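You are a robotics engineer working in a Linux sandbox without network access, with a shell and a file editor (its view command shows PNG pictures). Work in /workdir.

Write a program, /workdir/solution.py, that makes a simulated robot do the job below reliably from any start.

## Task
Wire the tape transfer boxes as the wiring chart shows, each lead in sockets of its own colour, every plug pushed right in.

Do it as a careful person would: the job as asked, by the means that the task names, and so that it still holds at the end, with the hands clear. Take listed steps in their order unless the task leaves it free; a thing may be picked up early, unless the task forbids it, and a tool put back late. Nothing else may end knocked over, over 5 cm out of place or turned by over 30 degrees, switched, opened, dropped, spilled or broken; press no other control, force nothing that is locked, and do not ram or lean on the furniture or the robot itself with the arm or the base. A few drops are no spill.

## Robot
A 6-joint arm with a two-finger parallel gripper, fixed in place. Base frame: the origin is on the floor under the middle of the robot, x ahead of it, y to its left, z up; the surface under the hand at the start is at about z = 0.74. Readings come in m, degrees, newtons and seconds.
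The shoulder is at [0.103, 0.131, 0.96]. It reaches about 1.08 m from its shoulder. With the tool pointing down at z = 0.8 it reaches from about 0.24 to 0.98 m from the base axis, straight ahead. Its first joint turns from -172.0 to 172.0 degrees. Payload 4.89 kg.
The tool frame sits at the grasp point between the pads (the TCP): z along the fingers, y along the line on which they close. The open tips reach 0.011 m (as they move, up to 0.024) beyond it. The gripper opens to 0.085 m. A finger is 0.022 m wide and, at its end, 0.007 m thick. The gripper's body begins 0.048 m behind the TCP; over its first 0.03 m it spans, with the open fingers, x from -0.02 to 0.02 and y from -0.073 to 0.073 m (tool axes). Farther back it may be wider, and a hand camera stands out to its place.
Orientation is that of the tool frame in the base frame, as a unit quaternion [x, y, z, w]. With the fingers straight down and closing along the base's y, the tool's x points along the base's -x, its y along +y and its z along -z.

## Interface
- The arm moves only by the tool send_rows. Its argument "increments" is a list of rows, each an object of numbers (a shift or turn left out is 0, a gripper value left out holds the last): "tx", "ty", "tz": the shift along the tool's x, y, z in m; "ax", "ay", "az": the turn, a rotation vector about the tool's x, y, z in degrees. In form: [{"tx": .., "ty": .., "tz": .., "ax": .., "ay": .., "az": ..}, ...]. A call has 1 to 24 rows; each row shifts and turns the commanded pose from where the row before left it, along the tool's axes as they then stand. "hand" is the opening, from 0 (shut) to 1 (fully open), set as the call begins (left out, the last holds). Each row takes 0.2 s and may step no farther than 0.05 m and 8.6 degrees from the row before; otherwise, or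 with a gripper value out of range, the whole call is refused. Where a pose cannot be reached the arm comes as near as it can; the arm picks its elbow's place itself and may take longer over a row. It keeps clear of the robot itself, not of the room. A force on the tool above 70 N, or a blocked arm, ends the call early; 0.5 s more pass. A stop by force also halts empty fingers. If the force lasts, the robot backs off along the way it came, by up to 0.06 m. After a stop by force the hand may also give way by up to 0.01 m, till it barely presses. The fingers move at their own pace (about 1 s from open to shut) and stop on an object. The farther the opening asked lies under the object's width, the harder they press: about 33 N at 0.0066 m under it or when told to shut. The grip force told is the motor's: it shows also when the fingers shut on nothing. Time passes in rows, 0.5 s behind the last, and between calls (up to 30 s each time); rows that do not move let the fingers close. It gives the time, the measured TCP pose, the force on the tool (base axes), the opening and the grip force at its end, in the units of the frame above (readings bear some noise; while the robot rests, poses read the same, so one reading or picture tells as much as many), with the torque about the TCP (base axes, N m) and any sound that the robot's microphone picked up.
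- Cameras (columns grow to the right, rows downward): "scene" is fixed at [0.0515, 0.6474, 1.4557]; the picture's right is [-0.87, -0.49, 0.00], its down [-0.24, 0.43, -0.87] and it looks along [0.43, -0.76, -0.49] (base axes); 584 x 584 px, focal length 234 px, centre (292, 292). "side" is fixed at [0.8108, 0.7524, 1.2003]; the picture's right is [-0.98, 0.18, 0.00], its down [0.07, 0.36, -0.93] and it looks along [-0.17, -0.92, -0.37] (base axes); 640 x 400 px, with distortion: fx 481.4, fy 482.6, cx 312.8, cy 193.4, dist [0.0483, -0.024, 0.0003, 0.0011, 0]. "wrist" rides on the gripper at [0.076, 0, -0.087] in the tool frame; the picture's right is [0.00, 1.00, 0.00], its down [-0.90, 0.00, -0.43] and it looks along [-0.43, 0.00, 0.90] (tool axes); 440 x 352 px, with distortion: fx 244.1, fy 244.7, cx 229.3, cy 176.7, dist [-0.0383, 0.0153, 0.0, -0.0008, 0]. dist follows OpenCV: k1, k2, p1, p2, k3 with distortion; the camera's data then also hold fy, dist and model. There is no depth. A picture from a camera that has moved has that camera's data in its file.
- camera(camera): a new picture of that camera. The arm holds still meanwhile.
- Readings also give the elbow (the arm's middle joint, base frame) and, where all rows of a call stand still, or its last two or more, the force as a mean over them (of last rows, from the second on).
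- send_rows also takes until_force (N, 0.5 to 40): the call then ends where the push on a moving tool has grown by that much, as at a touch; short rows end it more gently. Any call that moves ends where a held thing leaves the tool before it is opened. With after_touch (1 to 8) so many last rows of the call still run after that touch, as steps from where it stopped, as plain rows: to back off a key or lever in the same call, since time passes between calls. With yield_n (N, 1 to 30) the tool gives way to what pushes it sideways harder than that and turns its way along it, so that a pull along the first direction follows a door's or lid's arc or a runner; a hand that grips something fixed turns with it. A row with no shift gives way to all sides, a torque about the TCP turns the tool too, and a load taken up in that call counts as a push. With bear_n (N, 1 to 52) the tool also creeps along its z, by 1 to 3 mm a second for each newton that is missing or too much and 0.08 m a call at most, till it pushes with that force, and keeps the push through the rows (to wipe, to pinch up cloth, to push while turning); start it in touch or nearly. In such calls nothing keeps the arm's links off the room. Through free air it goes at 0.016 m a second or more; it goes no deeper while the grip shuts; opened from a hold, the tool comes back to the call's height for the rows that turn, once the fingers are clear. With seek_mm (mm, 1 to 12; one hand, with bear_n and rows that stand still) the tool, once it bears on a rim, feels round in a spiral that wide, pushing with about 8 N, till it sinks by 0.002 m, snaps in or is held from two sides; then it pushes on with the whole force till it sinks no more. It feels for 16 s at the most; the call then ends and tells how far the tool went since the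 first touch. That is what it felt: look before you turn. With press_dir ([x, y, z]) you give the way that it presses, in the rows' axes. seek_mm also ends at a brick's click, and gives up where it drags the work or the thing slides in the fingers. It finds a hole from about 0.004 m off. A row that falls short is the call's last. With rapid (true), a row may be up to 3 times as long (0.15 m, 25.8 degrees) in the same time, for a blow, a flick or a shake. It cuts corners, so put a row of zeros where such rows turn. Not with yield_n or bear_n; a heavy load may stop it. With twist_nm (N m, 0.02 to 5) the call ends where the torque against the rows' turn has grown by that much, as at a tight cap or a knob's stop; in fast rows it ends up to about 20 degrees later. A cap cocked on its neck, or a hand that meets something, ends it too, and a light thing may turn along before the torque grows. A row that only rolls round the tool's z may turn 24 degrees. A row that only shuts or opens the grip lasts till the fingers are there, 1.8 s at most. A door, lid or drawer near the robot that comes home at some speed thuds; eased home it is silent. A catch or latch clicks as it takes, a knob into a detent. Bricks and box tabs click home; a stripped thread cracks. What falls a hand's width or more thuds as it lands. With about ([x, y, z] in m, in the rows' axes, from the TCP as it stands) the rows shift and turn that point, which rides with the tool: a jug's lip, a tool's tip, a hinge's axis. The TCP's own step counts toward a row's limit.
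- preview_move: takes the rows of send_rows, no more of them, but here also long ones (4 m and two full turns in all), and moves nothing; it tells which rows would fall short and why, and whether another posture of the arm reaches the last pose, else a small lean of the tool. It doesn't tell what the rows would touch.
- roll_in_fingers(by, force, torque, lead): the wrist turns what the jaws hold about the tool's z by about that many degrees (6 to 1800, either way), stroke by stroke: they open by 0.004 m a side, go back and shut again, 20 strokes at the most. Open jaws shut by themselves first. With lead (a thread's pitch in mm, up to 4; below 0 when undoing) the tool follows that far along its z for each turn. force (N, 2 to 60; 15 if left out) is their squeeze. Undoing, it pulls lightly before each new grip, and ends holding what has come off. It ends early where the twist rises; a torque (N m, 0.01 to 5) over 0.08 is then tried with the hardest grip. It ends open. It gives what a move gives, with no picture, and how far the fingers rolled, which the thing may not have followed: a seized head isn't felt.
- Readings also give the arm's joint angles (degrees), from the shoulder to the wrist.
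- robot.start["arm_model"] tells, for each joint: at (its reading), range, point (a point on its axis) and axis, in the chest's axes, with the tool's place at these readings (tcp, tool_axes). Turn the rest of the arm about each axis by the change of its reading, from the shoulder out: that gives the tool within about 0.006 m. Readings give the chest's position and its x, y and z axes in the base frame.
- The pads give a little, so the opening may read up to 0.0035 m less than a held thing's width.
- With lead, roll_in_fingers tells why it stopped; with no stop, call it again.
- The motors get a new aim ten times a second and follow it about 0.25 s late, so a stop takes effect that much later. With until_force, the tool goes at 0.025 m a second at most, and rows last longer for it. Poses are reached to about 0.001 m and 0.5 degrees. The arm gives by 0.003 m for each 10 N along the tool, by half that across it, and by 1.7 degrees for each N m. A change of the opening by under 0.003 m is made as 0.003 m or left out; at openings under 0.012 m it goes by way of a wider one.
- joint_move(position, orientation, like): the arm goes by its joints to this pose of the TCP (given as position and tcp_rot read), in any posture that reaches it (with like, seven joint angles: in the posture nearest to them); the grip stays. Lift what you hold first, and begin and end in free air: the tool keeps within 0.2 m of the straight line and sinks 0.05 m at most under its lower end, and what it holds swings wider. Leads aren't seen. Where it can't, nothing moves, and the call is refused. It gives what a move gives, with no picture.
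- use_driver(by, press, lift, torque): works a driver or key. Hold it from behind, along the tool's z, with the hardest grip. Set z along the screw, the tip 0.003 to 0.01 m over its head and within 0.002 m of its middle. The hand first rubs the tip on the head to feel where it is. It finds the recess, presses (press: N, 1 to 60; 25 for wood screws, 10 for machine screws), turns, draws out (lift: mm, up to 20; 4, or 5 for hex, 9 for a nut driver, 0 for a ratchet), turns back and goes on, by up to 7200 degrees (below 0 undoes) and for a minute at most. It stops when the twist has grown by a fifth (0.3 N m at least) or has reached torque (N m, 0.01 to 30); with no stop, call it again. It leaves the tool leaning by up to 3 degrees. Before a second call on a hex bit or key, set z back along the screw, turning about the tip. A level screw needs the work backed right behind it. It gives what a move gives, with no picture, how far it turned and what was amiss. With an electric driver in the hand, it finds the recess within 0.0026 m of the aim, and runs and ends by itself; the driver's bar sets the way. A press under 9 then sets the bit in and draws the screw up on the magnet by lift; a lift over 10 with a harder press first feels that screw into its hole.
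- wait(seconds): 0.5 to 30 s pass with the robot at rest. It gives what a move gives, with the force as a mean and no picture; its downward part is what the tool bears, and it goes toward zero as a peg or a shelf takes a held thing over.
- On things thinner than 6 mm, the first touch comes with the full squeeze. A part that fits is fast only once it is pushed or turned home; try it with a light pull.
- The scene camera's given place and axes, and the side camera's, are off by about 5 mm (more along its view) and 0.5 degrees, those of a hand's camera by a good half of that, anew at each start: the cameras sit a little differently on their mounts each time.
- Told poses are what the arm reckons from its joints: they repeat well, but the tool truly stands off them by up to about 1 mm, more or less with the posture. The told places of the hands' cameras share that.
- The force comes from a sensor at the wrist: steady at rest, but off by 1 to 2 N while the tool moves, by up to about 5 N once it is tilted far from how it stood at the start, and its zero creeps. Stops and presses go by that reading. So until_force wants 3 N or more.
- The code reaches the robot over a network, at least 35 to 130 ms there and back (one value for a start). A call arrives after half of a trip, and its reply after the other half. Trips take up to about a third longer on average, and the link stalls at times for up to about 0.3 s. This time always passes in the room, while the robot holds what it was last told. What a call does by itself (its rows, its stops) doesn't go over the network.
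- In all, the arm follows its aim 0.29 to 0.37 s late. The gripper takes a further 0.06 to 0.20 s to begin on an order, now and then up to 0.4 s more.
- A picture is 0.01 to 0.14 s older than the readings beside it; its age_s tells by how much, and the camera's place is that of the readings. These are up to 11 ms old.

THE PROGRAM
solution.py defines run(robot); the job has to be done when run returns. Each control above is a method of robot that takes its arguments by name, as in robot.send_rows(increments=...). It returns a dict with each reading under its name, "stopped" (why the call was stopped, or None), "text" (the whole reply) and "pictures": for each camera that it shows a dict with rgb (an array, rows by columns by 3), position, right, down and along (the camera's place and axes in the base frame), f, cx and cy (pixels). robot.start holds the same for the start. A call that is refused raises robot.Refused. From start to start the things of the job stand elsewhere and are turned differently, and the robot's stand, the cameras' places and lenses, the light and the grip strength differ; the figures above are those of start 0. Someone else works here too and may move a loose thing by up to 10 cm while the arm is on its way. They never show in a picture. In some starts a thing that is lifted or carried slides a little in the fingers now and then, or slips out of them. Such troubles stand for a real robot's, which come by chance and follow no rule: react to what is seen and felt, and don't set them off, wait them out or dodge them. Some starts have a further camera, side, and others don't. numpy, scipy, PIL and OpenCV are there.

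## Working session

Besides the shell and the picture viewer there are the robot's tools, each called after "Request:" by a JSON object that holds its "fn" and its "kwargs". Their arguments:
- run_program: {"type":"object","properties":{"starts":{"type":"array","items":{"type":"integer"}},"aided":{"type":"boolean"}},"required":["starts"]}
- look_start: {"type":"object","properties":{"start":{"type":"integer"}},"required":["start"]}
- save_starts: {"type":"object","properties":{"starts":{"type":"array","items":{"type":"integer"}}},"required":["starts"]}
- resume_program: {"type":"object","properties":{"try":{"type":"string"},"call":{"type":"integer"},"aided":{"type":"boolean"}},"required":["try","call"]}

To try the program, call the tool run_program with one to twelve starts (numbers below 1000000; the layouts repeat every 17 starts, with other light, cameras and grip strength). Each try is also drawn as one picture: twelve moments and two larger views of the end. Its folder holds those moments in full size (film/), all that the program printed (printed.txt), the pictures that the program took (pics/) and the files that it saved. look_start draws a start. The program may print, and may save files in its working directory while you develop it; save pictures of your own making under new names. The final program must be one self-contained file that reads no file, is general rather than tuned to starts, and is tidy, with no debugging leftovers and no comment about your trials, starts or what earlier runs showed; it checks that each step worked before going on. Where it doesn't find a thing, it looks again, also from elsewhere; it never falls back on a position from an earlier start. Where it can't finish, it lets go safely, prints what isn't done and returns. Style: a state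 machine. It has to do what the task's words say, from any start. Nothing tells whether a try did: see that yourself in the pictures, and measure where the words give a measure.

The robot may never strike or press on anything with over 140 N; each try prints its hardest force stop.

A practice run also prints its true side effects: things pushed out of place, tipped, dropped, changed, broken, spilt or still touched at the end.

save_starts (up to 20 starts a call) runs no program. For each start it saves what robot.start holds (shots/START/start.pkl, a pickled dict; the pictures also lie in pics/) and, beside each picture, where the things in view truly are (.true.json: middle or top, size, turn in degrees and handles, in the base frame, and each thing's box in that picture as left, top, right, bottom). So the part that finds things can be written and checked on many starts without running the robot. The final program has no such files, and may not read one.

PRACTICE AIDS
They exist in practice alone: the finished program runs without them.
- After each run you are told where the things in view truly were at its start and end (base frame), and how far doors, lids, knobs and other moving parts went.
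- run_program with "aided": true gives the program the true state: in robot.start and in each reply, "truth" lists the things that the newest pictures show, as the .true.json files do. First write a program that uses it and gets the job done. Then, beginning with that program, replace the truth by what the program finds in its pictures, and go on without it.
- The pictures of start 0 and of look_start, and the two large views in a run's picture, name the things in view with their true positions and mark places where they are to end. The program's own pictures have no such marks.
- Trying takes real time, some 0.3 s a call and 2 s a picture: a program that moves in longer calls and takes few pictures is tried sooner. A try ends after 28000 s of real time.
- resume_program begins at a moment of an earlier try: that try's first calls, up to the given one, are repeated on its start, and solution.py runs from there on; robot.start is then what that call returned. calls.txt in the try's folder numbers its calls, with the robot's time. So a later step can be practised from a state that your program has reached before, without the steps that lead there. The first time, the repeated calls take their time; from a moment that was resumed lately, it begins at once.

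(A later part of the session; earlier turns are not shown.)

```bash
cd /workdir && cat src/60_job.py; cat dev/rec.py; cat build.sh
```

```text
# ---------------------------------------------------------------- the job

class Job:
    """The state machine. Each state is a method that returns the next state, or None at the end."""

    MAX_ROUNDS = 70

    def __init__(self, robot):
        self.robot, self.arm = robot, Arm(robot)
        self.sockets = np.c_[np.zeros(len(SOCKET_Y)), SOCKET_Y, np.full(len(SOCKET_Y), SOCKET_Z)]
        self.chart, self.leads, self.tints = None, [], []
        self.seated = {}                        # socket -> plug
        self.unsure = set()                     # sockets whose plugs may not be right in
        self.setbacks = []                      # (plug as it lay, place of the grasp) for each try
        self.levels = [0.0]                     # heights at which the fingers felt the bench top
        self.counts = collections.Counter()     # how often things were tried
        self.plug = self.socket = self.grasp = self.held_at = self.held_axis = self.roll = None
        self.coming = []                        # (weight, balls) of the cords yet to be laid

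    def run(self):
        state = self.locate
        while state:
            note(state.__name__, self.arm.reply["time"], self.robot.n)
            state = state()

    def may_try(self, what, limit):
        self.counts[what] += 1
        return self.counts[what] <= limit

    def tried(self, plug):
        """The places at which the plug was taken in vain as it now lies."""
        return [point for earlier, point in self.setbacks if plug.same_as(earlier)]

    def set_back(self, plug, point):
        self.setbacks.append((Plug(plug.colour, plug.centre, plug.axis), point))

    # -- getting to know the bench

    def locate(self):
        """Find the row of sockets."""
        arm = self.arm
        arm.set_frame(np.eye(3), BENCH_TOP * UP)
        home = np.array(self.robot.start["position"]) - arm.origin
        fit = None if self.counts["measure"] else match_socket_row(arm.view(self.robot.start["pictures"]["wrist"]))
        for back, yaw in itertools.product((0, 0.1), (0, -50, 50, -100, 100)):
            if fit:
                break
            arm.move((home - back * heading(yaw), tool_axes(yaw, 20)), rest=1)
            fit = match_socket_row(arm.view())
        if not fit:
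            return self.finish
        arm.set_frame(turn(UP, fit[2]), np.r_[fit[1], BENCH_TOP])
        return self.measure

    def measure(self):
        """Measure the sockets from near by, with more views until most of them are seen twice."""
        if not self.may_try("measure", 2):
            return self.finish
        views = []
        for shift, side in ((0.0, 1), (0.04, -1), (-0.04, 1)):
            for y, yaw, pitch, distance in ((0.44, 25, 50, 0.22), (0.35, -15, 62, 0.2), (0.18, 25, 42, 0.22),
                                            (0.03, -25, 55, 0.2), (-0.13, 25, 60, 0.22), (-0.23, -20, 45, 0.22)):
                views += self.arm.look_at((0, y + shift, 0.05), distance, side * yaw, pitch)
            for _ in range(2):
                self.sockets, sightings = survey_sockets(self.arm, views, self.sockets)
            note('cal', self.arm.origin * 1000, self.arm.mount * 1000, sightings)
            if np.count_nonzero(sightings > 1) >= 11 and sightings[:3].sum() > 2 and sightings[-3:].sum() > 2:
                return self.read
        self.arm.move(self.arm.aim * (0, 1, 0) + (-0.15, 0, 0.3))
        return self.locate

    def read(self):
        """Read the wiring chart, from other places too where that fails."""
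        for y, distance, pitch in ((0.11, 0.39, 86), (0.09, 0.43, 78), (0.13, 0.36, 82), (0.11, 0.46, 70), (0.07, 0.39, 90)):
            self.chart = read_chart(self.arm.look_at((CHART_X, y, 0.26), distance, 0, pitch)[0])
            note('chart', self.chart)
            if self.chart:
                return self.survey
        return self.finish

    def look_along(self, x, ys, distance, pitch, slants=(0,)):
        """Add a row of views along the bench, starting at the nearer end."""
        for y in sorted(ys, reverse=bool(self.arm.aim[1] > np.mean(ys))):
            self.tints += map(Tints, self.arm.look_at((x, y, 0), distance, 0, pitch, slants))

    def make_out_leads(self):
        volume = Volume(self.tints)
        for k, plug in self.seated.items():
            if not volume.shows(plug) and self.may_try(("doubt", k), 1):
                self.unsure.add(k)
        return find_leads(self.tints, volume, self.seated, self.chart, self.leads, lambda plug: len(self.tried(plug)) > 6)

    def survey(self):
        """Look over the whole bench and find the leads; where in doubt, look more closely."""
        if not self.may_try("survey", self.MAX_ROUNDS):
            return self.finish
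        self.tints = []
        self.look_along(-0.025, np.linspace(-0.27, 0.41, 5), 0.43, 17)
        leads = self.make_out_leads() if self.leads else []
        doubtful = [lead.cord[:, 1] for lead in leads if lead.doubtful]
        if doubtful or len(leads) < len(self.chart):
            note('doubt', show_leads(leads))
            span = np.concatenate(doubtful) if len(leads) == len(self.chart) else SOCKET_Y
            self.look_along(-0.2, (-0.2, 0.07, 0.34), 0.36, 5)
            if self.leads:
                places = [y for y in np.linspace(-0.33, 0.47, 9) if span.min() - 0.06 < y < span.max() + 0.06]
                self.look_along(-0.035, places or [0.0], 0.26, 26, (-18, 18))
            leads = self.make_out_leads()
        self.leads = leads
        dump('survey', [tint.view for tint in self.tints], self)
        return self.plan

    # -- choosing and taking a plug

    def plan(self):
        """Choose the move that leaves the other loose plugs free to be taken."""
        if self.arm.sounds.pop("pop", 0):
            self.unsure.update(self.seated)
        if self.unsure:
            return self.press
        if len(self.seated) == len(self.sockets):
            return self.finish
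        grasps = {plug: choose_grasp(self.arm, plug, self.leads, self.tried(plug))
                  for lead in self.leads for plug in lead.loose}
        moves = [move for move in open_moves(self.leads, self.chart, self.sockets) if grasps[move.plug]]
        if not moves:
            return self.survey if self.may_try(("no move", len(self.seated)), 3) else self.finish
        for move in moves:
            weigh_move(move, self.leads, self.sockets, grasps)
            move.cost += 0.2 * len(self.tried(move.plug)) + 0.5 * self.counts["miss", move.socket]
        moves.sort(key=lambda move: move.cost)
        note('moves', [(round(m.cost, 2), m.plug.colour[0], round(m.plug.centre[1] * 1000), m.socket, len(m.buried), 'c' if grasps[m.plug].on_cord else 'q' if grasps[m.plug].square else 'a') for m in moves[:6]])
        move = moves[0]
        self.plug, self.socket = move.plug, move.socket
        if move.buried and grasps[move.plug].square and self.may_try(("make way", move.socket), 3):
            self.plug, self.socket = move.buried[0], None
        self.coming = [(2.0, move.cord), (1.0, move.final_cord)] if self.socket is None else []
        own = min((other for other in moves if other.plug is self.plug), key=lambda other: other.cost, default=move).socket
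        self.coming += [(0.4, likely_cord(plug_in(self.sockets, i), plug_in(self.sockets, j))) for i, j in self.chart
                        if own not in (i, j) and not (i in self.seated and j in self.seated)]
        self.grasp = grasps[self.plug]
        return self.take if self.grasp.on_cord else self.inspect

    def inspect(self):
        """Measure the chosen plug from near by, and settle how to take it."""
        plug, tried = self.plug, self.tried(self.plug)
        target = np.array([min(plug.centre[0] + 0.025, -0.02), plug.centre[1], plug.centre[2]])
        views = self.arm.look_at(target, 0.23, 0, 22, (-28, 0, 28)) if tried else self.arm.look_at(target, 0.215, 0, 30, (-16, 16))
        others = [other for lead in self.leads for other in lead.plugs if other is not plug and other.score]
        found = fit_plug([Tints(view) for view in views], plug.colour, plug.centre, [plug.yaw], others, (-0.004, 0, 0.004))
        dump('inspect', views, self, found)
        note('plug', plug.colour, plug.centre * 1000, plug.yaw, plug.pitch, found and (found.centre * 1000, found.yaw, found.pitch, found.score))
        if found and found.score > 0.6 and found.same_as(plug):
            plug.centre, plug.axis = found.centre, found.axis
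            self.grasp = choose_grasp(self.arm, plug, self.leads, tried)
        elif tried:
            self.grasp.square = False
        else:
            self.grasp = None
        if self.grasp:
            return self.take
        self.set_back(plug, plug.centre)
        return self.survey

    def take(self):
        """Come down on the plug, feel for the bench top, and shut the fingers."""
        arm, grasp = self.arm, self.grasp
        note('grasp', grasp.square, grasp.on_cord, grasp.opening, grasp.cost, self.socket, grasp.point * 1000, grasp.along * 1000, grasp.yaw)
        self.set_back(grasp.plug, grasp.point)
        if grasp.point[2] < 0.012:
            grasp.point[2] = PLUG_RADIUS
        position = grasp.point - grasp.rot @ GRIP_AT
        above = position + (0.062 - grasp.point[2]) * UP
        arm.travel(above, grasp.rot, opening=grasp.opening, rest=1)
        if not arm.stands_at(above, grasp.rot) or not arm.move(position + 0.009 * UP, step=0.005, until_force=5, rest=1):
            note('blocked', (arm.position - position) * 1000, arm.force, arm.reply['stopped'])
            return self.let_go
        touched = not arm.move(position - 0.006 * UP, step=0.003, until_force=3)
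        level = arm.position[2] - position[2] + 0.0015
        note('touch', touched, level * 1000, (arm.position - position) * 1000)
        if touched and grasp.square:
            self.levels.append(level)
        grasp.square &= touched and abs(level - np.median(self.levels[:-1] or [0])) < (0.0015 if len(self.levels) > 4 else 0.0024)
        arm.move(np.r_[position[:2], arm.aim[2] + (0.0008 if grasp.on_cord else 0.0015)])
        arm.set_opening(0)
        note('grip', arm.opening * 1000, arm.reply['finger_force'], arm.force)
        if not (0.0012 < arm.opening < 0.0095 if grasp.on_cord else 0.005 < arm.opening < 0.019):
            return self.let_go
        grasp.square &= 0.0105 < arm.opening < 0.0135
        self.held_axis = unit(arm.rot.T @ np.cross(arm.rot @ LEFT, UP) * (1, 0, 1))
        self.held_at = arm.rot.T @ (grasp.point - arm.position) * (1, 0, 1) - grasp.along * self.held_axis
        note('held', self.held_at * 1000, self.held_axis)
        return self.carry if grasp.square and self.socket is not None else self.shift

    def way_out(self):
        """The first place to go to with the held plug: back from the boxes, or from under a cord."""
        arm, plug = self.arm, self.plug
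        if arm.aim[2] > 0.05:
            return arm.aim - max(arm.aim[0] + 0.06, 0) * AHEAD
        balls = obstacles(self.leads, plug)
        roofed = crosses(plug.at(np.linspace(self.grasp.along, PLUG_TIP, 8)), balls[balls[:, 2] > plug.centre[2]], 0.004)
        return arm.aim + 0.004 * UP - roofed * (PLUG_TIP - self.grasp.along) * heading(plug.yaw)

    def shift(self):
        """Lay the held plug down where it is free, or draw it there by its cord."""
        arm, grasp = self.arm, self.grasp
        avoided = [plug.centre for plug, _ in self.setbacks[-8:] if plug.colour == grasp.plug.colour]
        shift = choose_shift(arm, grasp, self.leads, self.coming, avoided)
        note('spot', shift.plug.centre * 1000, round(shift.plug.yaw), shift.blocked)
        rot = turn(UP, shift.swing) @ grasp.rot
        position = shift.point - rot @ GRIP_AT
        if grasp.on_cord or not shift.blocked and arm.aim[2] < 0.05:
            way = [arm.aim + 0.007 * UP, (position + 0.009 * UP, rot)]
        else:
            out, high = self.way_out(), position + 0.05 * UP
            way = [out, np.r_[out[:2], max(out[2], high[2])], (high, rot), position + 0.009 * UP]
        arm.move(*way, step=0.005, swing=4, until_force=10)
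        note('shifted', arm.reply['stopped'], arm.opening * 1000)
        arm.move(np.r_[arm.aim[:2], position[2] - 0.005], step=0.003, until_force=3)
        arm.move(arm.aim + 0.001 * UP)
        grasp.plug.centre, grasp.plug.axis = shift.plug.centre, shift.plug.axis
        return self.let_go

    def let_go(self):
        """Open the fingers and lift them clear."""
        arm = self.arm
        arm.set_opening(min(arm.opening + 0.008, READY_OPENING))
        arm.move(arm.aim + 0.012 * UP, np.r_[arm.aim[:2], 0.11] - 0.01 * AHEAD, step=0.03)
        return self.press if self.unsure else self.survey

    # -- plugging it in

    def upright_enough(self, pose):
        """The least roll of the hand at which the arm reaches `pose(roll)`."""
        return next((roll for roll in range(0, 45, 5) if self.arm.reaches(*pose(roll))), 45)

    def socket_pose(self, depth, roll):
        """The pose in which the held plug's pin is `depth` inside the socket."""
        pitch = np.degrees(np.arcsin((tool_axes(0, GRIP_TILT) @ self.held_axis)[2]))
        rot = tool_axes(0, GRIP_TILT - pitch, roll)
        return self.sockets[self.socket] + (depth - PLUG_TIP) * AHEAD - rot @ self.held_at, rot

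    def depth(self):
        return (self.arm.position + self.arm.rot @ (self.held_at + PLUG_TIP * self.held_axis) - self.sockets[self.socket])[0]

    def carry(self):
        """Carry the plug over the other leads, to just before its socket."""
        arm = self.arm
        self.roll = self.upright_enough(lambda roll: self.socket_pose(0.022, roll))
        position, rot = self.socket_pose(-0.02, self.roll)
        out, over = self.way_out(), position + 0.028 * UP
        risen = np.array([min(out[0], over[0]), out[1], over[2]])
        turned = np.array([np.clip(risen[0], -0.09, over[0]), over[1], over[2]])
        arrived = arm.move(out, out + 0.011 * UP, risen, (turned, rot), over, position, self.socket_pose(-0.006, self.roll),
                           step=0.005, swing=4, until_force=12, rest=2)
        note('carried', arrived, self.roll, arm.opening * 1000, arm.force, arm.reply['stopped'])
        dump('front', [arm.view()], self)
        if arm.opening < 0.009:
            return self.let_go
        return self.insert if arrived and np.linalg.norm(arm.force) < 8 else self.shift

    def insert(self):
        """Put the pin into the hole and push it home."""
        arm, snaps = self.arm, self.arm.sounds["snap"]
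        entered = arm.move(self.socket_pose(0.0068, self.roll), step=0.002, until_force=9)
        self.report('enter')
        if self.depth() < (0.0035 if entered else 0.0046):
            arm.send([{}] * 10, bear_n=12, seek_mm=5, press_dir=[float(v) for v in arm.aim_rot.T @ AHEAD])
            self.report('seek')
        if self.depth() > 0.0035:
            r = arm.push(0.0215 - self.depth(), 27)
            self.report('push'); note('   felt', r[1], (r[0] - arm.position) * 1000)
        if arm.sounds["snap"] == snaps and self.depth() < 0.006:
            self.counts["miss", self.socket] += 1
            return self.shift
        self.seated[self.socket] = plug_in(self.sockets, self.socket)
        self.plug.centre, self.plug.axis = self.seated[self.socket].centre, AHEAD
        if arm.sounds["snap"] == snaps:
            self.unsure.add(self.socket)
        return self.let_go

    def press(self):
        """Push on the shoulder of a plug that may not be right in, and feel how deep it sits."""
        def pose(depth, roll):
            rot = tool_axes(0, PRESS_TILT, roll)
            return self.sockets[k] + (depth - PLUG_TIP + PLUG_SHOULDER) * AHEAD - rot @ PRESS_AT, rot

        arm, snaps, k = self.arm, self.arm.sounds["snap"], min(self.unsure)
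        roll = self.upright_enough(lambda roll: pose(0.03, roll))
        behind, rot = pose(0.0, roll)
        arm.travel(behind + 0.035 * UP, rot, opening=0.02, rest=1)
        home = False
        if arm.move(behind, step=0.005, until_force=5, rest=1):
            arm.set_opening(0.0085)
            for pushes_left in (2, 1, 0):
                touched = not arm.move(pose(PIN_DEPTH + 0.005, roll), step=0.002, until_force=8)
                home = touched and (arm.position - behind)[0] > PIN_DEPTH - 0.0035
                self.report2('contact')
                if home or not touched or not pushes_left:
                    break
                arm.push(0.022, 52 - 7 * pushes_left)
                self.report2('pressed')
                arm.move(behind, step=0.005)
        note('press', k, 'home', home, 'snap', arm.sounds["snap"] > snaps)
        if home:
            self.unsure.remove(k)
        elif not self.may_try(("press", k), 1):
            self.unsure.remove(k)
            del self.seated[k], self.counts["press", k]
        arm.move(arm.aim - 0.003 * AHEAD)
        return self.let_go

    def report(self, what):
        arm = self.arm
        tip = arm.position + arm.rot @ (self.held_at + PLUG_TIP * self.held_axis) - self.sockets[self.socket]
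        note(' ', what, self.socket, 'tip', tip * 1000, 'F', arm.force, 'open', arm.opening * 1000, str(arm.reply['stopped'])[:45], dict(arm.sounds))

    def report2(self, what):
        arm = self.arm
        note(' ', what, (arm.position + arm.rot @ PRESS_AT - self.sockets[min(self.unsure)]) * 1000, 'F', arm.force, 'open', arm.opening * 1000, str(arm.reply['stopped'])[:45], dict(arm.sounds))

    def finish(self):
        """Take the hand away, and tell what isn't done."""
        arm = self.arm
        arm.move(np.r_[min(arm.aim[0], -0.1), arm.aim[1], 0.25] if self.chart else arm.aim + 0.03 * UP, rest=1)
        left = [k + 1 for k in range(len(self.sockets)) if k not in self.seated or k in self.unsure]
        if not self.chart:
            print("Not done: the sockets and the wiring chart could not be made out; nothing is plugged in.")
        elif left:
            print(f"Not done: sockets {left}, counted from the left, have no plug pushed right in.")
        else:
            print("Done: all leads are plugged in as the chart shows.")
        note('done', left)


def run(robot):
    Job(robot).run()


import pickle as _pk, time as _tm, re
np.set_printoptions(precision=2,suppress=True,linewidth=200,legacy='1.25')
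class _Rec:
    def __init__(s,r):
        s._r=r; s.start=r.start; s.Refused=r.Refused; s.f=open('log.pkl','wb'); _pk.dump(('start',{},r.start),s.f); s.n=0
    def __getattr__(s,name):
        fn=getattr(s._r,name)
        def call(**kw):
            out=fn(**kw); s.n+=1; _pk.dump((name,kw,{k:v for k,v in out.items() if k not in('pictures','truth')}),s.f); s.f.flush(); return out
        return call
_lf=open('log.txt','w'); _df=open('dump.pkl','wb')
def _fmt(a):
    if isinstance(a,(float,np.floating)): return f'{a:.4g}'
    if isinstance(a,(tuple,list)): return '('+' '.join(map(_fmt,a))+')'
    return str(a)
def note(*a):
    _lf.write(' '.join(map(_fmt,a))+'\n'); _lf.flush()
def _plain(o):
    if isinstance(o,(Plug,Lead,Grasp,View)): return {'_':type(o).__name__,**{k:_plain(v) for k,v in o.__dict__.items()}}
    if isinstance(o,(list,tuple)): return [_plain(v) for v in o]
    if isinstance(o,dict): return {k:_plain(v) for k,v in o.items()}
    return o
def show_leads(L): return ' | '.join(f'{l.colour[0]} c{l.cost:.0f}'+(f' m{l.margin:.0f}' if l.margin<1e3 else '')+' '+' '.join(f'#{p.socket}' if p.socket is not None else f'{p.centre[1]*1000:.0f}/{p.score:.2f}' for p in l.plugs) for l in L)
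def dump(kind,views,job,extra=None):
    st={k:_plain(v) for k,v in job.__dict__.items() if k not in('robot','arm','coming','tints') and not callable(v)}
    a=job.arm
    _pk.dump(dict(kind=kind,n=job.robot.n,views=_plain(views),job=st,extra=_plain(extra),truth=a.reply.get('truth'),arm=dict(axes=a.axes,origin=a.origin,mount=a.mount,aim=a.aim,aim_rot=a.aim_rot,position=a.position,rot=a.rot)),_df); _df.flush()
    if kind=='survey': note('leads',show_leads(job.leads))
_run=run
def run(robot):
    t=_tm.time()
    try: _run(_Rec(robot))
    finally: note('real',_tm.time()-t)
#!/bin/bash
cd /workdir; cat src/*.py dev/rec.py $1 > solution.py; python -m py_compile solution.py && rm -rf __pycache__
```

```bash
cd /workdir && cat src/20_bench.py src/30_chart.py
```

```text
# ---------------------------------------------------------------- the boxes

def colour_strength(rgb):
    """How strongly each pixel shows each of the three colours."""
    r, g, b = rgb.astype(np.float32).transpose(2, 0, 1)
    low, high = np.minimum(np.minimum(r, g), b), np.maximum(np.maximum(r, g), b)
    return {YELLOW: np.minimum(r, g) - b,
            RED: r - np.maximum(g, b) - np.maximum(g - b, 0),
            WHITE: low - 0.5 * (high - low)}


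def round_spots(view):
    """Small round spots of colour, placed at the sockets' height: (points, colours)."""
    points, colours = [], []
    for colour, strength in colour_strength(view.rgb).items():
        spot = cv2.GaussianBlur(strength, (0, 0), 2.2) - cv2.GaussianBlur(strength, (0, 0), 5)
        smooth = cv2.GaussianBlur(strength, (0, 0), 3)
        xx, yy, xy = (cv2.Sobel(smooth, -1, *order) for order in ((2, 0), (0, 2), (1, 1)))
        peak = (spot == cv2.dilate(spot, np.ones((9, 9)))) & (spot > (12 if colour == WHITE else 4))
        pixels = np.argwhere(peak & (xx * yy - xy * xy > 0.13 * (xx + yy) ** 2))[:, ::-1]
        if len(pixels):
            points += list(view.on_plane(pixels, 2, SOCKET_Z)[:, :2])
            colours += [colour] * len(pixels)
    return np.array(points).reshape(-1, 2), np.array(colours)


def match_socket_row(view):
    """Find the row of sockets in a view: (sockets matched, origin, yaw), or None if in doubt."""
    points, colours = round_spots(view)
    wanted = np.array(SOCKET_COLOURS)
    same = wanted[:, None] == colours[None]
    fits = []
    for i, j in itertools.permutations(range(len(points)), 2):
        if colours[i] == WHITE or not 0.06 < np.linalg.norm(points[i] - points[j]) < 0.35:
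            continue
        left = unit(points[i] - points[j])
        ahead = np.array([left[1], -left[0]])
        across, along = (points - points[i]) @ ahead, (points - points[i]) @ left
        near = np.abs(across) < 0.008
        if near.sum() < 4 or ahead @ (points[i] - view.centre[:2]) < 0:
            continue
        for k in np.flatnonzero(same[:, i]):
            miss = np.hypot(along[near] - (SOCKET_Y - SOCKET_Y[k])[:, None], across[near])
            miss = np.where(same[:, near], miss, 1.0).min(1)
            fits.append((np.maximum(0, 1 - (miss / 0.01) ** 2).sum(), points[i] - left * SOCKET_Y[k], yaw_of(ahead)))
    if not fits:
        return None
    score, origin, yaw = max(fits, key=lambda fit: fit[0])
    rival = max((s for s, o, y in fits if np.linalg.norm(o - origin) > 0.03 or abs(wrap(y - yaw)) > 10), default=0)
    return (score, origin, yaw) if score > max(6.5, rival + 2) else None


def upright_grid(x, ys, zs):
    """Points on a plane parallel to the box fronts: a row for each z, a column for each y."""
    y, z = np.meshgrid(ys, zs)
    return np.stack([np.full_like(y, x), y, z], -1)


def see_socket(view, place, reach):
    """The pixel of the socket's hole within `reach` of `place`, or None."""
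    cell, radius = 0.0004, 17
    if not view.clear(view.project(place + 0.012 * np.array([LEFT, -LEFT, UP, -UP]))).all():
        return None
    half = radius + round(reach / cell)
    steps = np.arange(-half, half + 1) * cell
    patch = view.resample(upright_grid(place[0], place[1] + steps, place[2] + steps))[..., 0].astype(np.float32)
    distance = np.hypot(*np.mgrid[-radius:radius + 1, -radius:radius + 1]).astype(np.float32)
    disc = distance <= radius
    ring = np.clip((distance - 4) / 5, 0, 1)
    ring = (ring - ring[disc].mean()) * disc
    inner = np.s_[radius:-radius, radius:-radius]
    contrast = cv2.filter2D(patch, -1, ring / np.linalg.norm(ring))[inner]
    total, squares = (cv2.filter2D(p, -1, disc.astype(np.float32))[inner] for p in (patch, patch * patch))
    likeness = contrast / np.sqrt(squares - total ** 2 / disc.sum() + 25 * disc.sum())
    row, col = np.unravel_index(np.argmax(contrast * likeness * (likeness > 0)), contrast.shape)
    if likeness[row, col] < 0.7 or not (0 < row < len(contrast) - 1 and 0 < col < len(contrast) - 1):
        return None
    shift = [at + 0.5 * (a - c) / min(a - 2 * b + c, -1e-6) - (half - radius) for at, (a, b, c) in
             ((col, contrast[row, col - 1:col + 2]), (row, contrast[row - 1:row + 2, col]))]
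    return view.project(place + cell * np.array([0.0, *shift]))


def survey_sockets(arm, views, sockets):
    """Fit the bench frame, the camera's mounting error and the sockets' places to the views.

    Sets the first two in `arm`; returns the places and how often each socket was seen.
    """
    seen = [(view, k, see_socket(view, sockets[k], 0.008)) for view in views for k in range(len(sockets))
            if np.linalg.norm(sockets[k] - view.centre) < 0.33]
    seen = [entry for entry in seen if entry[2] is not None]

    def unpack(p):
        places = np.c_[p[26:], SOCKET_Y + p[10:26], np.full(len(sockets), SOCKET_Z)]
        return arm.axes @ turn(UP, np.degrees(p[3])), arm.origin + p[:3], p[4:10], places

    def errors(p):
        axes, origin, mount, places = unpack(p)
        for view in views:
            view.place(axes, origin, mount)
        misses = [(view.project(places[k] - HOLE_SEEN_LOW * UP) - pixel) / 0.4 for view, k, pixel in seen]
        return np.r_[np.ravel(misses), p[:4] / 0.03, p[4:7] / 0.006, p[7:10] / 0.003, p[10:] / 0.002]

    fit = least_squares(errors, np.r_[np.zeros(4), arm.mount, np.zeros(2 * len(sockets))],
                        loss="soft_l1", x_scale=0.002).x
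    miss = np.linalg.norm(errors(fit)[:2 * len(seen)].reshape(-1, 2), axis=1)
    axes, origin, arm.mount, places = unpack(fit)
    arm.set_frame(axes, origin)
    return places, np.bincount(np.array([k for _, k, _ in seen], int)[miss < 4], minlength=len(sockets))


# ---------------------------------------------------------------- the wiring chart

def shifted(image, columns):
    out = np.zeros_like(image)
    out[:, :image.shape[1] - columns] = image[:, columns:]
    return out


def read_chart(view):
    """The pairs of sockets that the chart joins, or None if it can't be read.

    The chart draws the socket row to scale, and a line that drops from each socket's dot,
    runs across and rises to its partner. It is read at a pixel to the millimetre.
    """
    chart = view.resample(upright_grid(CHART_X, np.arange(0.55, -0.35, -0.001), np.arange(0.36, 0.08, -0.001)))
    dot = cv2.getStructuringElement(cv2.MORPH_ELLIPSE, (7, 7))
    dots = {}
    for colour, strength in colour_strength(chart).items():
        solid = cv2.morphologyEx(strength, cv2.MORPH_OPEN, dot)
        dots[colour] = np.sqrt(np.maximum(cv2.GaussianBlur(solid, (0, 0), 3) - cv2.GaussianBlur(solid, (0, 0), 8), 0))
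    best = (0.0, None, None)
    for scale in np.arange(520, 800, 2):
        offsets = np.round((SOCKET_Y[0] - SOCKET_Y) * scale).astype(int)
        fit = sum(shifted(dots[colour], offset) for colour, offset in zip(SOCKET_COLOURS, offsets))[:-110]
        row, first = np.unravel_index(np.argmax(fit), fit.shape)
        if fit[row, first] > best[0] and first + offsets[-1] < fit.shape[1]:
            best = (fit[row, first], row, first + offsets)
    _, row, columns = best
    if row is None or sum(dots[colour][row, at] > 2 for colour, at in zip(SOCKET_COLOURS, columns)) < 14:
        return None

    blue = cv2.GaussianBlur(chart[..., 2].astype(np.float32), (0, 0), 0.7)
    paper = cv2.morphologyEx(blue, cv2.MORPH_CLOSE, np.ones((15, 15)))
    darkness = cv2.dilate(1 - blue / (paper + 1), np.ones((7, 7)))[row + 22:]
    for ink in (darkness > level for level in (0.16, 0.11, 0.22, 0.08)):
        depths = [int(np.argmin(ink[:, at])) - 6 for at in columns]
        pairs = [(i, j) for i, j in itertools.combinations(range(len(columns)), 2)
                 if SOCKET_COLOURS[i] == SOCKET_COLOURS[j] and min(depths[i], depths[j]) >= 0
                 and abs(depths[i] - depths[j]) <= 4 and ink[(depths[i] + depths[j]) // 2, columns[i]:columns[j]].all()]
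        if sorted(k for pair in pairs for k in pair) == list(range(len(columns))):
            return pairs
    return None
```

```bash
cd /workdir && cat src/40_leads.py
```

```text
# ---------------------------------------------------------------- plugs and cords

@dataclass(eq=False)
class Plug:
    colour: str
    centre: np.ndarray          # the middle of its body
    axis: np.ndarray            # towards its pin
    score: float = 1.0          # how well the pictures show it; 0 if only its cord tells where it is
    socket: int = None

    def at(self, along):
        return self.centre + np.multiply.outer(along, self.axis)

    @property
    def yaw(self):
        return yaw_of(self.axis)

    @property
    def pitch(self):
        return float(np.degrees(np.arcsin(self.axis[2])))

    def same_as(self, other):
        return (self.colour == other.colour and np.linalg.norm(self.centre - other.centre) < 0.008
                and self.axis @ other.axis > 0.95)


@dataclass(eq=False)
class Lead:
    plugs: tuple
    cord: np.ndarray            # points from the first plug to the second
    cost: float                 # how badly the pictures bear it out
    margin: float = np.inf      # how much worse they bear out any other pairing

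    @property
    def colour(self):
        return self.plugs[0].colour

    @property
    def loose(self):
        return [plug for plug in self.plugs if plug.socket is None]

    @property
    def doubtful(self):
        return self.margin < 12 or any(plug.score < 0.74 for plug in self.plugs)


class Tints:
    """How much of each lead colour a view shows over the bench top, from 0 to about 1."""

    def __init__(self, view):
        def greyness(rgb):
            return (0.7 * rgb[..., 0] + 0.3 * rgb[..., 2] + 20) / (rgb[..., 1] + 20)

        self.view = view
        pixels = np.mgrid[:view.rgb.shape[0], :view.rgb.shape[1]][::-1].transpose(1, 2, 0)
        x, y, _ = view.on_plane(pixels, 2, 0.0).transpose(2, 0, 1)
        self.valid = (view.clear(pixels) & (x < 0.002) & (y > BENCH_RIGHT - 0.005)).astype(np.float32)
        top = np.median(view.rgb[(self.valid > 0) & (y < BENCH_LEFT)], axis=0).astype(np.float32)
        scale = view.lens[0, 0] / view.centre[2]
        ground = np.maximum(cv2.medianBlur(view.rgb, int(0.055 * scale) | 1),
                            cv2.morphologyEx(view.rgb, cv2.MORPH_OPEN, np.ones((int(0.028 * scale) | 1,) * 2)))
        rgb, ground = view.rgb.astype(np.float32), ground.astype(np.float32)
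        r, g, b = ((rgb - ground) / top).transpose(2, 0, 1)
        bright = np.maximum(np.minimum(r + b - g, 1.3 * b), 0)
        yellow = np.maximum(g - b, 0) / 0.65
        red = np.maximum(r - g - 0.35 * np.abs(g - b) - 0.3 * bright, 0) / 0.7
        plain = np.clip(2 - cv2.dilate(np.maximum(red, yellow), np.ones((5, 5))) / 0.2, 0, 1)
        grey = np.clip(cv2.GaussianBlur(greyness(rgb) - greyness(ground), (0, 0), 0.6), 0, 0.12)
        white = (bright * np.clip(2 - red / 0.2, 0, 1) + 5 * grey * plain) / np.clip(2 * (255 / top.mean() - 1), 0.35, 0.9)
        self.maps = {YELLOW: np.minimum(yellow, 1.1), RED: np.minimum(red, 1.1), WHITE: np.minimum(white, 1.1)}

    def sample(self, points, image):
        return cv2.remap(image, self.view.project(points).astype(np.float32), None, cv2.INTER_LINEAR)

    def sight(self, colour, plugs):
        """The part of the picture that neither these plugs nor leads of another colour hide."""
        sight = self.valid * (np.maximum(*(self.maps[other] for other in COLOURS if other != colour)) < 0.45)
        for plug in plugs:
            scale = self.view.lens[0, 0] / np.linalg.norm(plug.centre - self.view.centre)
            for back, front, width in ((-0.009, 0.009, 0.013), (-0.026, -0.009, 0.007)):
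                ends = np.rint(8 * self.view.project(plug.at(np.array([back, front])))).clip(-1e5, 1e5).astype(int).tolist()
                cv2.line(sight, *ends, 0, max(round(width * scale), 1), shift=3)
        return sight


class Volume:
    """The space over the bench top, with the colour that several views agree on at each place."""

    CORNER = np.array([-0.45, -0.48, 0.002])
    CELL = np.array([0.0015, 0.0015, 0.004])
    SHAPE = (300, 760, 15)

    def __init__(self, tints):
        total = np.zeros((self.SHAPE[2], *self.SHAPE[:2], 4), np.float32)
        for tint in tints:
            view = tint.view
            layers = np.dstack([np.minimum(tint.maps[colour] / 0.7, 1) for colour in COLOURS] + [tint.valid])
            layers[..., :3] *= layers[..., 3:]
            first, last = np.clip((view.centre[1] + np.array([-0.4, 0.4]) - self.CORNER[1]) / self.CELL[1],
                                  0, self.SHAPE[1]).astype(int)
            for level in range(self.SHAPE[2]):
                corner = self.CORNER + self.CELL * (0, first, level) - view.centre
                warp = view.lens @ view.rot @ np.c_[LEFT * self.CELL, AHEAD * self.CELL, corner]
                total[level, :, first:last] += cv2.warpPerspective(
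                    layers, warp, (last - first, self.SHAPE[0]), flags=cv2.INTER_LINEAR | cv2.WARP_INVERSE_MAP)
        self.seen = total[..., 3] > 0.5
        self.seen[:, -4:] = True
        total[:, -4:] = 0
        self.tint = {colour: total[..., k] / np.maximum(total[..., 3], 1) for k, colour in enumerate(COLOURS)}

    def index(self, points):
        cells = np.clip(np.rint((points - self.CORNER) / self.CELL).astype(int), 0, np.array(self.SHAPE) - 1)
        return cells[..., 2], cells[..., 0], cells[..., 1]

    def shows(self, plug):
        """Whether the back of a plug and the start of its cord show, as far as they are in view."""
        index = self.index(plug.at(np.linspace(-0.008, -0.03, 8)))
        return np.where(self.seen[index], self.tint[plug.colour][index], 1).mean() > 0.25

    def lumps(self, colour):
        """Places that are about as thick as a plug and of this colour, the thickest first."""
        thick = np.array([cv2.blur(level, (7, 7)) - 0.5 * cv2.blur(level, (21, 21)) for level in self.tint[colour]])
        best = thick.max(0)
        rows, columns = np.nonzero((best == cv2.dilate(best, np.ones((9, 9)))) & (best > 0.3))
        places = self.CORNER + self.CELL * np.c_[rows, columns, thick[:, rows, columns].argmax(0)]
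        return [place for place in places[np.argsort(-best[rows, columns])] if place[0] > BENCH_FRONT - 0.02 and place[1] < BENCH_LEFT]


@functools.cache
def plug_outline(colour):
    """Places (along, across) on and round a plug, how much of its colour each should show, and their weights."""
    along, across = np.mgrid[-36:36.1:0.25, -16:16.1:0.25]
    radius = np.interp(along, [-21.6, -21.5, -13.1, -13, 13, 13.1, 16.5, 16.6, 28.5, 28.6],
                       [2, 2.75, 4, 6, 6, 4.5, 4.5, 1.6, 1.6, 0])
    shade = (np.abs(across) < radius) * np.where(along > 13, 0.45 * (colour == WHITE) * (along < 16.5), 1.0)
    weight = np.where(np.abs(across) < radius + 3.5, 1.0, 0.4) * np.where((along > 13) & (np.abs(across) < radius), 0.4, 1.0)
    return [values[40:-40:8, 24:-24:8].ravel() for values in (along / 1000, across / 1000, cv2.GaussianBlur(shade, (0, 0), 4), weight)]


def plug_points(view, poses):
    """The places of the outline, facing the view, for plugs at these poses (x, y, z, yaw, pitch)."""
    along, across, _, _ = plug_outline(WHITE)
    yaw, pitch = np.radians(poses[:, 3:].T)
    axes = np.c_[np.cos(yaw) * np.cos(pitch), np.sin(yaw) * np.cos(pitch), np.sin(pitch)]
    sideways = unit(np.cross(axes, poses[:, :3] - view.centre))
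    return poses[:, None, :3] + along[:, None] * axes[:, None] + across[:, None] * sideways[:, None]


def fit_plug(tints, colour, place, yaws, others=(), slides=(0,), shifts=(0,)):
    """The plug that best matches the views near `place`, or None if they don't show the place.

    The fit starts from the best of the given yaws, slides along the plug and shifts across it.
    """
    around = place + 0.009 * np.array([[AHEAD, -AHEAD, LEFT, -LEFT]])
    tints = sorted((tint for tint in tints if tint.sample(around, tint.valid).min() > 0.99),
                   key=lambda tint: np.linalg.norm(tint.view.centre - place))[:3]
    if not tints:
        return None
    if len(tints) == 1:
        place = tints[0].view.on_plane(tints[0].view.project(place), 2, PLUG_RADIUS)
    sights = [tint.sight(colour, others) for tint in tints]
    _, _, outline, weights = plug_outline(colour)
    mean = np.average(outline, weights=weights)
    spread = np.average((outline - mean) ** 2, weights=weights)
    poses = np.array([[*(place + slide * heading(yaw) + shift * heading(yaw + 90)), yaw, 0]
                      for yaw in yaws for slide in slides for shift in shifts])
    pose = poses[np.argmax(sum(tint.sample(plug_points(tint.view, poses), tint.maps[colour] * sight) @ ((outline - mean) * weights)
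                               for tint, sight in zip(tints, sights)))]
    steps = np.diag([0.0005, 0.0005, 0.0008, 1.5, 2.0])
    for _ in range(10):
        leeway = np.array([0.012, 20]) / (40 if len(tints) == 1 or pose[2] < 0.004 else 1)
        slopes, misses, scores = [steps[[2, 4]] / leeway[:, None]], [(pose[[2, 4]] - (PLUG_RADIUS, 0)) / leeway], []
        for tint, sight in zip(tints, sights):
            points = plug_points(tint.view, np.r_[[pose], pose + steps, pose - steps])
            seen, valid = tint.sample(points, tint.maps[colour]), weights * (tint.sample(points[:1], sight)[0] > 0.9)
            inside, outside = (seen[0][(valid > 0) & part] for part in (outline > 0.85, outline < 0.05))
            if min(len(inside), len(outside)) < 20:
                continue
            floor = np.percentile(outside, 35)
            gain = np.median(inside) - floor
            miss = (seen[0] - floor) / max(gain, 0.3) - outline
            weight = np.sqrt(valid) / np.hypot(0.25, miss)
            slopes.append(((seen[1:6] - seen[6:]) * weight / (2 * max(gain, 0.3))).T)
            misses.append(miss * weight)
            scores.append((1 - np.average(np.minimum(miss ** 2, 0.3), weights=valid) / spread,
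                           min(len(inside) / np.sum(outline > 0.85), len(outside) / np.sum(outline < 0.05) + 0.1)))
        if not scores:
            return None
        change = np.linalg.lstsq(np.concatenate(slopes), -np.concatenate(misses), rcond=None)[0]
        pose = pose + steps @ np.clip(1.3 * change, -5, 5)
        if np.abs(change).max() < 0.05:
            break
    likeness, shares = np.array(scores).T
    score = np.average(likeness, weights=shares) * min(1, shares.max() / 0.75)
    return Plug(colour, pose[:3], turn(UP, pose[3]) @ turn(LEFT, -pose[4]) @ AHEAD, float(score))


def follow_cord(volume, plug, length):
    """Follow the cord from a plug, by a beam search.

    For each stride it gives the candidates' (points, directions, costs, parents).
    """
    tint = volume.tint[plug.colour]
    bends, climbs = (grid.ravel() for grid in np.meshgrid(np.radians([-24, -15, -8, -3, 0, 3, 8, 15, 24]),
                                                          [0.0, -0.003, 0.003]))
    effort = 2.0 * bends ** 2 + 25 * np.abs(climbs)
    points, yaws, costs = plug.at(PLUG_TAIL)[None], np.radians([plug.yaw + 180]), np.zeros(1)
    strides = [(points, yaws, costs, [0])]
    while len(strides) * STRIDE < length:
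        yaws = (yaws[:, None] + bends).ravel()
        parents = np.repeat(np.arange(len(points)), len(bends))
        points = points[parents] + np.c_[STRIDE * np.cos(yaws), STRIDE * np.sin(yaws), np.tile(climbs, len(points))]
        points[:, 2] = np.clip(points[:, 2], 0.002, 0.058)
        index = volume.index(points)
        costs = (costs[:, None] + effort).ravel() + 1 - np.where(volume.seen[index], tint[index], 0.6) + 2 * points[:, 2]
        order = np.argsort(costs)
        cells = np.floor(np.c_[points / (0.004, 0.004, 0.005), yaws % (2 * np.pi) / 0.3][order]) @ (1, 1e3, 1e6, 1e8)
        keep = order[np.sort(np.unique(cells, return_index=True)[1])[:400]]
        points, yaws, costs = points[keep], yaws[keep], costs[keep]
        strides.append((points, yaws, costs, parents[keep]))
    return strides


def cord_path(strides, count, index):
    """The points that lead to candidate `index` after `count` strides."""
    points = []
    for candidates, _, _, parents in strides[count::-1]:
        points.append(candidates[index])
        index = parents[index]
    return points[::-1]


def join_cords(first, second):
    """The best way in which two followed cords meet head on, at a lead's length: (points, cost)."""
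    half, best = round(CORD_LENGTH / 2 / STRIDE), (np.inf,)
    for n, m in ((half + k // 2, half + (k + 1) // 2) for k in range(-4, 5)):
        (p, a, c, _), (q, b, d, _) = first[n], second[m]
        gap = cdist(p / (0.004, 0.004, 0.012), q / (0.004, 0.004, 0.012))
        costs = c[:, None] + d + gap + 5 * (1 + np.cos(a[:, None] - b)) + (((n + m) * STRIDE - CORD_LENGTH) / 0.01) ** 2
        best = min(best, (costs.min(), n, m, *np.unravel_index(costs.argmin(), costs.shape)))
    cost, n, m, i, j = best
    return np.array(cord_path(first, n, i) + cord_path(second, m, j)[::-1]), float(cost)


def lead_to_hidden_plug(volume, plug):
    """The lead from this plug, supposing that the other one is hidden where the cord ends."""
    strides = follow_cord(volume, plug, CORD_LENGTH)
    costs = strides[-1][2]
    cord = np.array(cord_path(strides, len(strides) - 1, costs.argmin()))
    axis = heading(yaw_of(cord[-1] - cord[-4]))
    return Lead((plug, Plug(plug.colour, cord[-1] - PLUG_TAIL * axis, axis, 0.0)), cord, float(costs.min()))


def loose_plugs(tints, volume, colour, seated, count):
    """The plugs of a colour that lie about, with a few doubtful ones, the surest first."""
    def apart(place, plugs, distance):
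        return all(np.linalg.norm(place - plug.centre) > distance for plug in plugs)

    def doubt(plug):
        return follow_cord(volume, plug, 0.06)[-1][2].min() - 10 * plug.score

    def neighbours(place, but=None):
        return [plug for plug in found + seated if plug is not but and plug.score > 0.55 and np.linalg.norm(plug.centre - place) < 0.06]

    def search(place):
        others = neighbours(place)
        plug = fit_plug(tints, colour, place, range(0, 360, 15), others, np.arange(-3, 4) * 0.004, (-0.005, 0, 0.005))
        if plug and plug.score > 0.25:
            plug = min(plug, fit_plug(tints, colour, plug.centre, [plug.yaw + 180], others, (-0.004, 0, 0.004)) or plug, key=doubt)
            if apart(plug.centre, seated, 0.022) and apart(plug.centre, [p for p in found if p.score > plug.score - 0.1], 0.0095):
                found[:] = [other for other in found if apart(other.centre, [plug], 0.0095)] + [plug]

    found, tries = [], 0
    for place in volume.lumps(colour):
        if tries < 3 * count + 8 and apart(place, seated, 0.024) and apart(place, found, 0.008):
            tries += 1
            search(place)
    if sum(plug.score > 0.8 for plug in found) < count:
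        for plug in [plug for plug in found if 0.55 < plug.score < 0.85]:
            for side in (90, -90):
                search(plug.centre + 0.013 * heading(plug.yaw + side))
    for k in 2 * [k for k, plug in enumerate(found) if neighbours(plug.centre, plug) and plug.score < 0.9]:
        plug = found[k]
        found[k] = fit_plug(tints, colour, plug.centre, [plug.yaw], neighbours(plug.centre, plug)) or plug
    return sorted((plug for plug in found if plug.score > 0.4), key=lambda plug: -plug.score)[:count + 2]


def pairings(plugs, options, count):
    """All choices of up to `count` of the possible leads that share no plug and leave out no seated one."""
    if not plugs:
        yield []
        return
    if plugs[0].socket is None:
        yield from pairings(plugs[1:], options, count)
    for lead in options if count else ():
        if lead.plugs[0] is plugs[0] and (lead.plugs[1] in plugs or not lead.plugs[1].score):
            for rest in pairings([plug for plug in plugs if plug not in lead.plugs], options, count - 1):
                yield [lead] + rest


def find_leads(tints, volume, seated, chart, earlier, ignored):
    """Find the loose plugs, and tell by the cords which plugs belong together.

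    `earlier` are the leads as last known; a lead is likelier where it lies much as it did.
    """
    @functools.cache
    def followed(plug):
        return follow_cord(volume, plug, CORD_LENGTH / 2 + 0.03)

    @functools.cache
    def misfit(lead):
        moved = min((sum(min(np.linalg.norm(new.centre - old.centre) / 0.06, 1) for new, old in zip(lead.plugs, ends))
                     for known in earlier if known.colour == lead.colour
                     for ends in (known.plugs, known.plugs[::-1])), default=0)
        return min(lead.cost, 60) + 8 * moved - 30 - sum(30 * plug.score or -10 for plug in lead.plugs)

    def joined(a, b):
        return Lead((a, b), *join_cords(followed(a), followed(b)))

    leads = [joined(seated[i], seated[j]) for i, j in chart if i in seated and j in seated]
    for colour in COLOURS:
        done = [plug for lead in leads if lead.colour == colour for plug in lead.plugs]
        plugs = [plug for plug in seated.values() if plug.colour == colour and plug not in done]
        wanted = SOCKET_COLOURS.count(colour) - len(done)
        if wanted:
            plugs += [plug for plug in loose_plugs(tints, volume, colour, done + plugs, wanted - len(plugs))
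                      if not ignored(plug)]
        options = [joined(a, b) for a, b in itertools.combinations(plugs, 2) if b.socket is None]
        options += [lead_to_hidden_plug(volume, plug) for plug in plugs if plug.score > 0.72
                    and not any(plug in lead.plugs and misfit(lead) < -55 for lead in options)]
        choices = sorted(((sum(map(misfit, choice)), choice) for choice in pairings(plugs, options, wanted // 2)),
                         key=lambda entry: entry[0])
        for lead in choices[0][1] if choices else ():
            lead.margin = next((total for total, choice in choices if lead not in choice), np.inf) - choices[0][0]
            leads.append(lead)
    return leads
```

```bash
cd /workdir && ls dev runs; cat dev/lg.py; cat dev/se.py; cat dev/gv.py; cat dev/rl.py; cat dev/pp.py
```

```text
dev:
ca.py
e1.py
geo.py
gv.py
hv.py
kin.py
lg.py
lib.py
loc.py
m1.py
mont.py
mot.py
pl.py
poses0.pkl
pp.py
pu.py
rec.py
resume.py
rl.py
se.py
sv.py
t1.py
t2.py
t3.py
t_cal.py
tv.py

runs:
002_start0
003_start0
004_start0
005_start0
006_start0
007_start0
008_start0
008_start13
008_start5
009_start11
009_start15
009_start16
009_start3
009_start7
009_start8
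010_start3
010_start7
011_start0
012_start0
013_start17
013_start20
014_start18
014_start22
014_start25
014_start29
014_start34
014_start37
import sys,re
# lg.py run [from_round to_round] [v] : compact log by rounds
run=sys.argv[1]; a=[x for x in sys.argv[2:] if x.isdigit()]; v='v' in sys.argv
lo,hi=(int(a[0]),int(a[-1])) if a else (0,999)
R=[[]]
for l in open(f'/workdir/runs/{run}/log.txt'):
    l=l.rstrip()
    if l.startswith('survey'): R.append([])
    R[-1].append(l)
for i,r in enumerate(R):
    i-=1
    if i<0:
        if not a: print([x[:150] for x in r if x.startswith('cal')], sum(x.startswith('chart') for x in r))
        continue
    if not lo<=i<=hi: continue
    if v:
        print('---',i)
        for l in r:
            if not re.match(r'(plan|inspect|take|carry|insert|let_go|held|shift) ',l): print(re.sub(r'\s+',' ',l)[:330])
        continue
    o=[f'{i}:n{r[0].split()[-1]}']
    for l in r:
        w=l.split()
        if w[0]=='doubt': o.append('DOUBT')
        if w[0]=='moves': o.append(re.findall(r'\(\(([^)]*)\)',l)[0])
        if w[0]=='plug':
            s=w[-1].strip(')'); o.append('s'+s[:4])
        if w[0]=='grasp': o.append(('CORD' if w[2]=='True' else 'sq' if w[1]=='True' else 'ASKEW')+('' if w[5]!='None' else ' WAY')+f' c{float(w[4]):.1f} a{float(w[-2]):.0f} y{float(w[-1]):.0f}')
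        if w[0]=='blocked': o.append('BLOCKED')
        if w[0]=='touch': o.append(f't{float(w[2]):.1f}' if w[1]=='True' else 'NOTOUCH')
        if w[0]=='grip': o.append('g'+w[1])
        if w[0]=='carried' and (w[1]!='True' or w[2]!='0'): o.append(f'carried{w[1][0]} roll{w[2]}')
        if w[0] in('enter','seek','push'): o.append(w[0][0 if w[0]!='seek' else slice(0,4)]+re.findall(r'\[\s*(\S+)',l)[0][:4])
        if w[0]=='felt': o.append(f'F{float(w[1]):.0f}')
        if w[0]=='spot': o.append('SPOT '+' '.join(f'{float(x):.0f}' for x in re.findall(r'-?[\d.]+',l)[:2])+f' y{w[-2]}'+' hop'*(w[-1]=='True'))
        if w[0]=='press' and 'home' in l: o.append(f'PRESS{w[1]} home{w[3][0]} snap{w[5][0]}')
        if w[0]=='shifted' and w[1]!='None': o.append('SNAG')
        if w[0] in('done','real','finish'): o.append(l)
    print(' '.join(o))
from lib import *
# se.py run:round ... : strip along the seated plugs (z=40), with lines at the shoulder of a seated (green) and half-in plug (red)
ims=[]
for a in sys.argv[1:]:
    run,i=a.split(':'); run=run if '_' in run else sorted(glob.glob(f'/workdir/runs/*_start{run}'))[-1].split('/')[-1]
    n=open(f'/workdir/runs/{run}/log.txt').read().count('\nleads '); i=int(i)%n
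    d=dumps(run,'survey',[i])[i]; c=0.0005; row=[]
    for k,s in enumerate(d['job']['sockets']):
        x,y=np.meshgrid(np.arange(0.002,-0.06,-c),s[1]+np.arange(0.02,-0.02,-c),indexing='ij'); P=np.stack([x,y,np.full_like(x,0.04)],-1)
        v=max(d['views'][:5],key=lambda v:v.clear(v.project(P)).mean()-abs(v.centre[1]-s[1]))
        im=v.resample(P); im[int(0.0295/c),:12]=(0,255,0); im[int(0.0395/c),:12]=(255,0,0); row.append(im)
    ims.append(np.hstack(row))
show(ims,1,1.3,sys.argv[1:])
from lib import *
import re
# gv.py run:round ... : zoomed mosaics round the plug handled in that round, with grasp point and traced cord
ims=[];names=[]
for a in sys.argv[1:]:
    run,i=a.split(':'); i=int(i); run=run if '_' in run else sorted(glob.glob(f'/workdir/runs/*_start{run}'))[-1].split('/')[-1]
    d=dumps(run,'survey',[i])[i]; txt=open(f'/workdir/runs/{run}/log.txt').read().split('\nsurvey ')[i+1]
    g=re.search(r'\ngrasp .*\[([^\]]*)\]',txt); mv=re.search(r'\nmoves \(\(\S+ \w (\S+)',txt)
    yc=float(g[1].split()[1])/1000 if g else float(mv[1])/1000 if mv else 0
    yc=np.clip(yc,-0.25,0.38); c=0.0007
    im=mosaic(d['views'][:5],0.012,c,(yc+0.15,yc-0.15),(0.01,-0.29))
    P=lambda p: np.rint(np.stack([(yc+0.15-p[...,1])/c,(0.01-p[...,0])/c],-1)).astype(np.int32)
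    for l in d['job']['leads']:
        if l.loose:
            for q in P(l.cord[::2]): cv2.circle(im,tuple(q.tolist()),1,(255,0,255),-1)
            for q in l.loose: cv2.arrowedLine(im,*map(tuple,P(q.at(np.array([-0.013,0.028]))).tolist()),(0,0,255),1)
    if g: cv2.circle(im,tuple(P(np.array(g[1].split(),float)/1000).tolist()),9,(0,150,0),2)
    ims.append(im); names.append(a)
show(ims,4,1,names)
from lib import *
# rl.py run i j.. [f] : redo find_leads on stored surveys (f: first five views only)
def redo(d,prev,five):
    j=d['job']; T=[S.Tints(v) for v in (d['views'][:5] if five else d['views'])]; V=S.Volume(T); j['chart']=[tuple(p) for p in j['chart']]
    seated={k:S.plug_in(j['sockets'],k) for k in j['seated']}
    return S.find_leads(T,V,seated,j['chart'],prev['job']['leads'] if prev else [],lambda p:False)
if __name__=='__main__':
    idx=[int(x) for x in sys.argv[2:] if x.isdigit()]; D=dumps(sys.argv[1],'survey',idx+[i-1 for i in idx]); ims=[]
    for i in idx:
        t=time.time(); L=redo(D[i],D[i-1] if i else None,'f' in sys.argv)
        print(i,round(time.time()-t,1),show_leads([l for l in L if l.loose])); ims.append(draw(D[i]['views'][:5],L))
    show(ims,2 if len(idx)>2 else 1,0.9 if len(idx)>2 else 1.4,[str(i) for i in idx])
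from lib import *
import collections
# pp.py run i j.. : redo the planning offline on stored leads
run=sys.argv[1]; idx=[int(x) for x in sys.argv[2:] if x.isdigit()]; D=dumps(run,'survey',idx)
st=log(run)[0][2]
class R: start=st; n=0
S.note=lambda *a: print(*a) if a[0] in('moves',) else None
ims=[]
for i in idx:
    d=D[i]; job=S.Job(R); j=d['job']; job.sockets=j['sockets']; job.chart=[tuple(p) for p in j['chart']]
    job.seated={k:S.plug_in(j['sockets'],k) for k in j['seated']}
    a=job.arm; a.axes,a.origin,a.mount=d['arm']['axes'],d['arm']['origin'],d['arm']['mount']
    job.leads=j['leads']
    for l in job.leads: l.plugs=tuple(l.plugs)
    t=time.time(); job.plan(); t=time.time()-t; g=job.grasp; im=draw(d['views'][:5],job.leads,False)
    for p in [p for l in job.leads for p in l.loose]:
        h=S.choose_grasp(a,p,job.leads,[])
        if h and not h.square:
            t1=time.time(); s=S.choose_shift(a,h,job.leads,[],[]); t1=time.time()-t1
            print('  ',p.colour,np.round(p.centre*1000),round(p.yaw),'along',round(h.along*1000),'yaw',round(h.yaw),'cost',round(h.cost,2),'->',np.round(s.plug.centre*1000),round(s.plug.yaw),s.blocked,round(t1,1))
            cv2.arrowedLine(im,*map(tuple,px(np.array([h.point,s.point])).tolist()),(0,120,0),1); cv2.arrowedLine(im,*map(tuple,px(s.plug.at(np.array([-0.013,0.028]))).tolist()),(255,0,255),2)
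        elif not h: print('   none',p.colour,p.centre)
    if g and job.socket is None:
        s=S.choose_shift(a,g,job.leads,job.coming,[g.plug.centre]); cv2.arrowedLine(im,*map(tuple,px(np.array([g.point,s.point])).tolist()),(0,0,0),2)
        cv2.polylines(im,[px(job.coming[0][1][:70,:3])],False,(0,0,0),1)
    print(i,round(t,1),job.socket); ims.append(im)
show(ims,2 if len(idx)>2 else 1,0.9 if len(idx)>2 else 1.4,[str(i) for i in idx])
```

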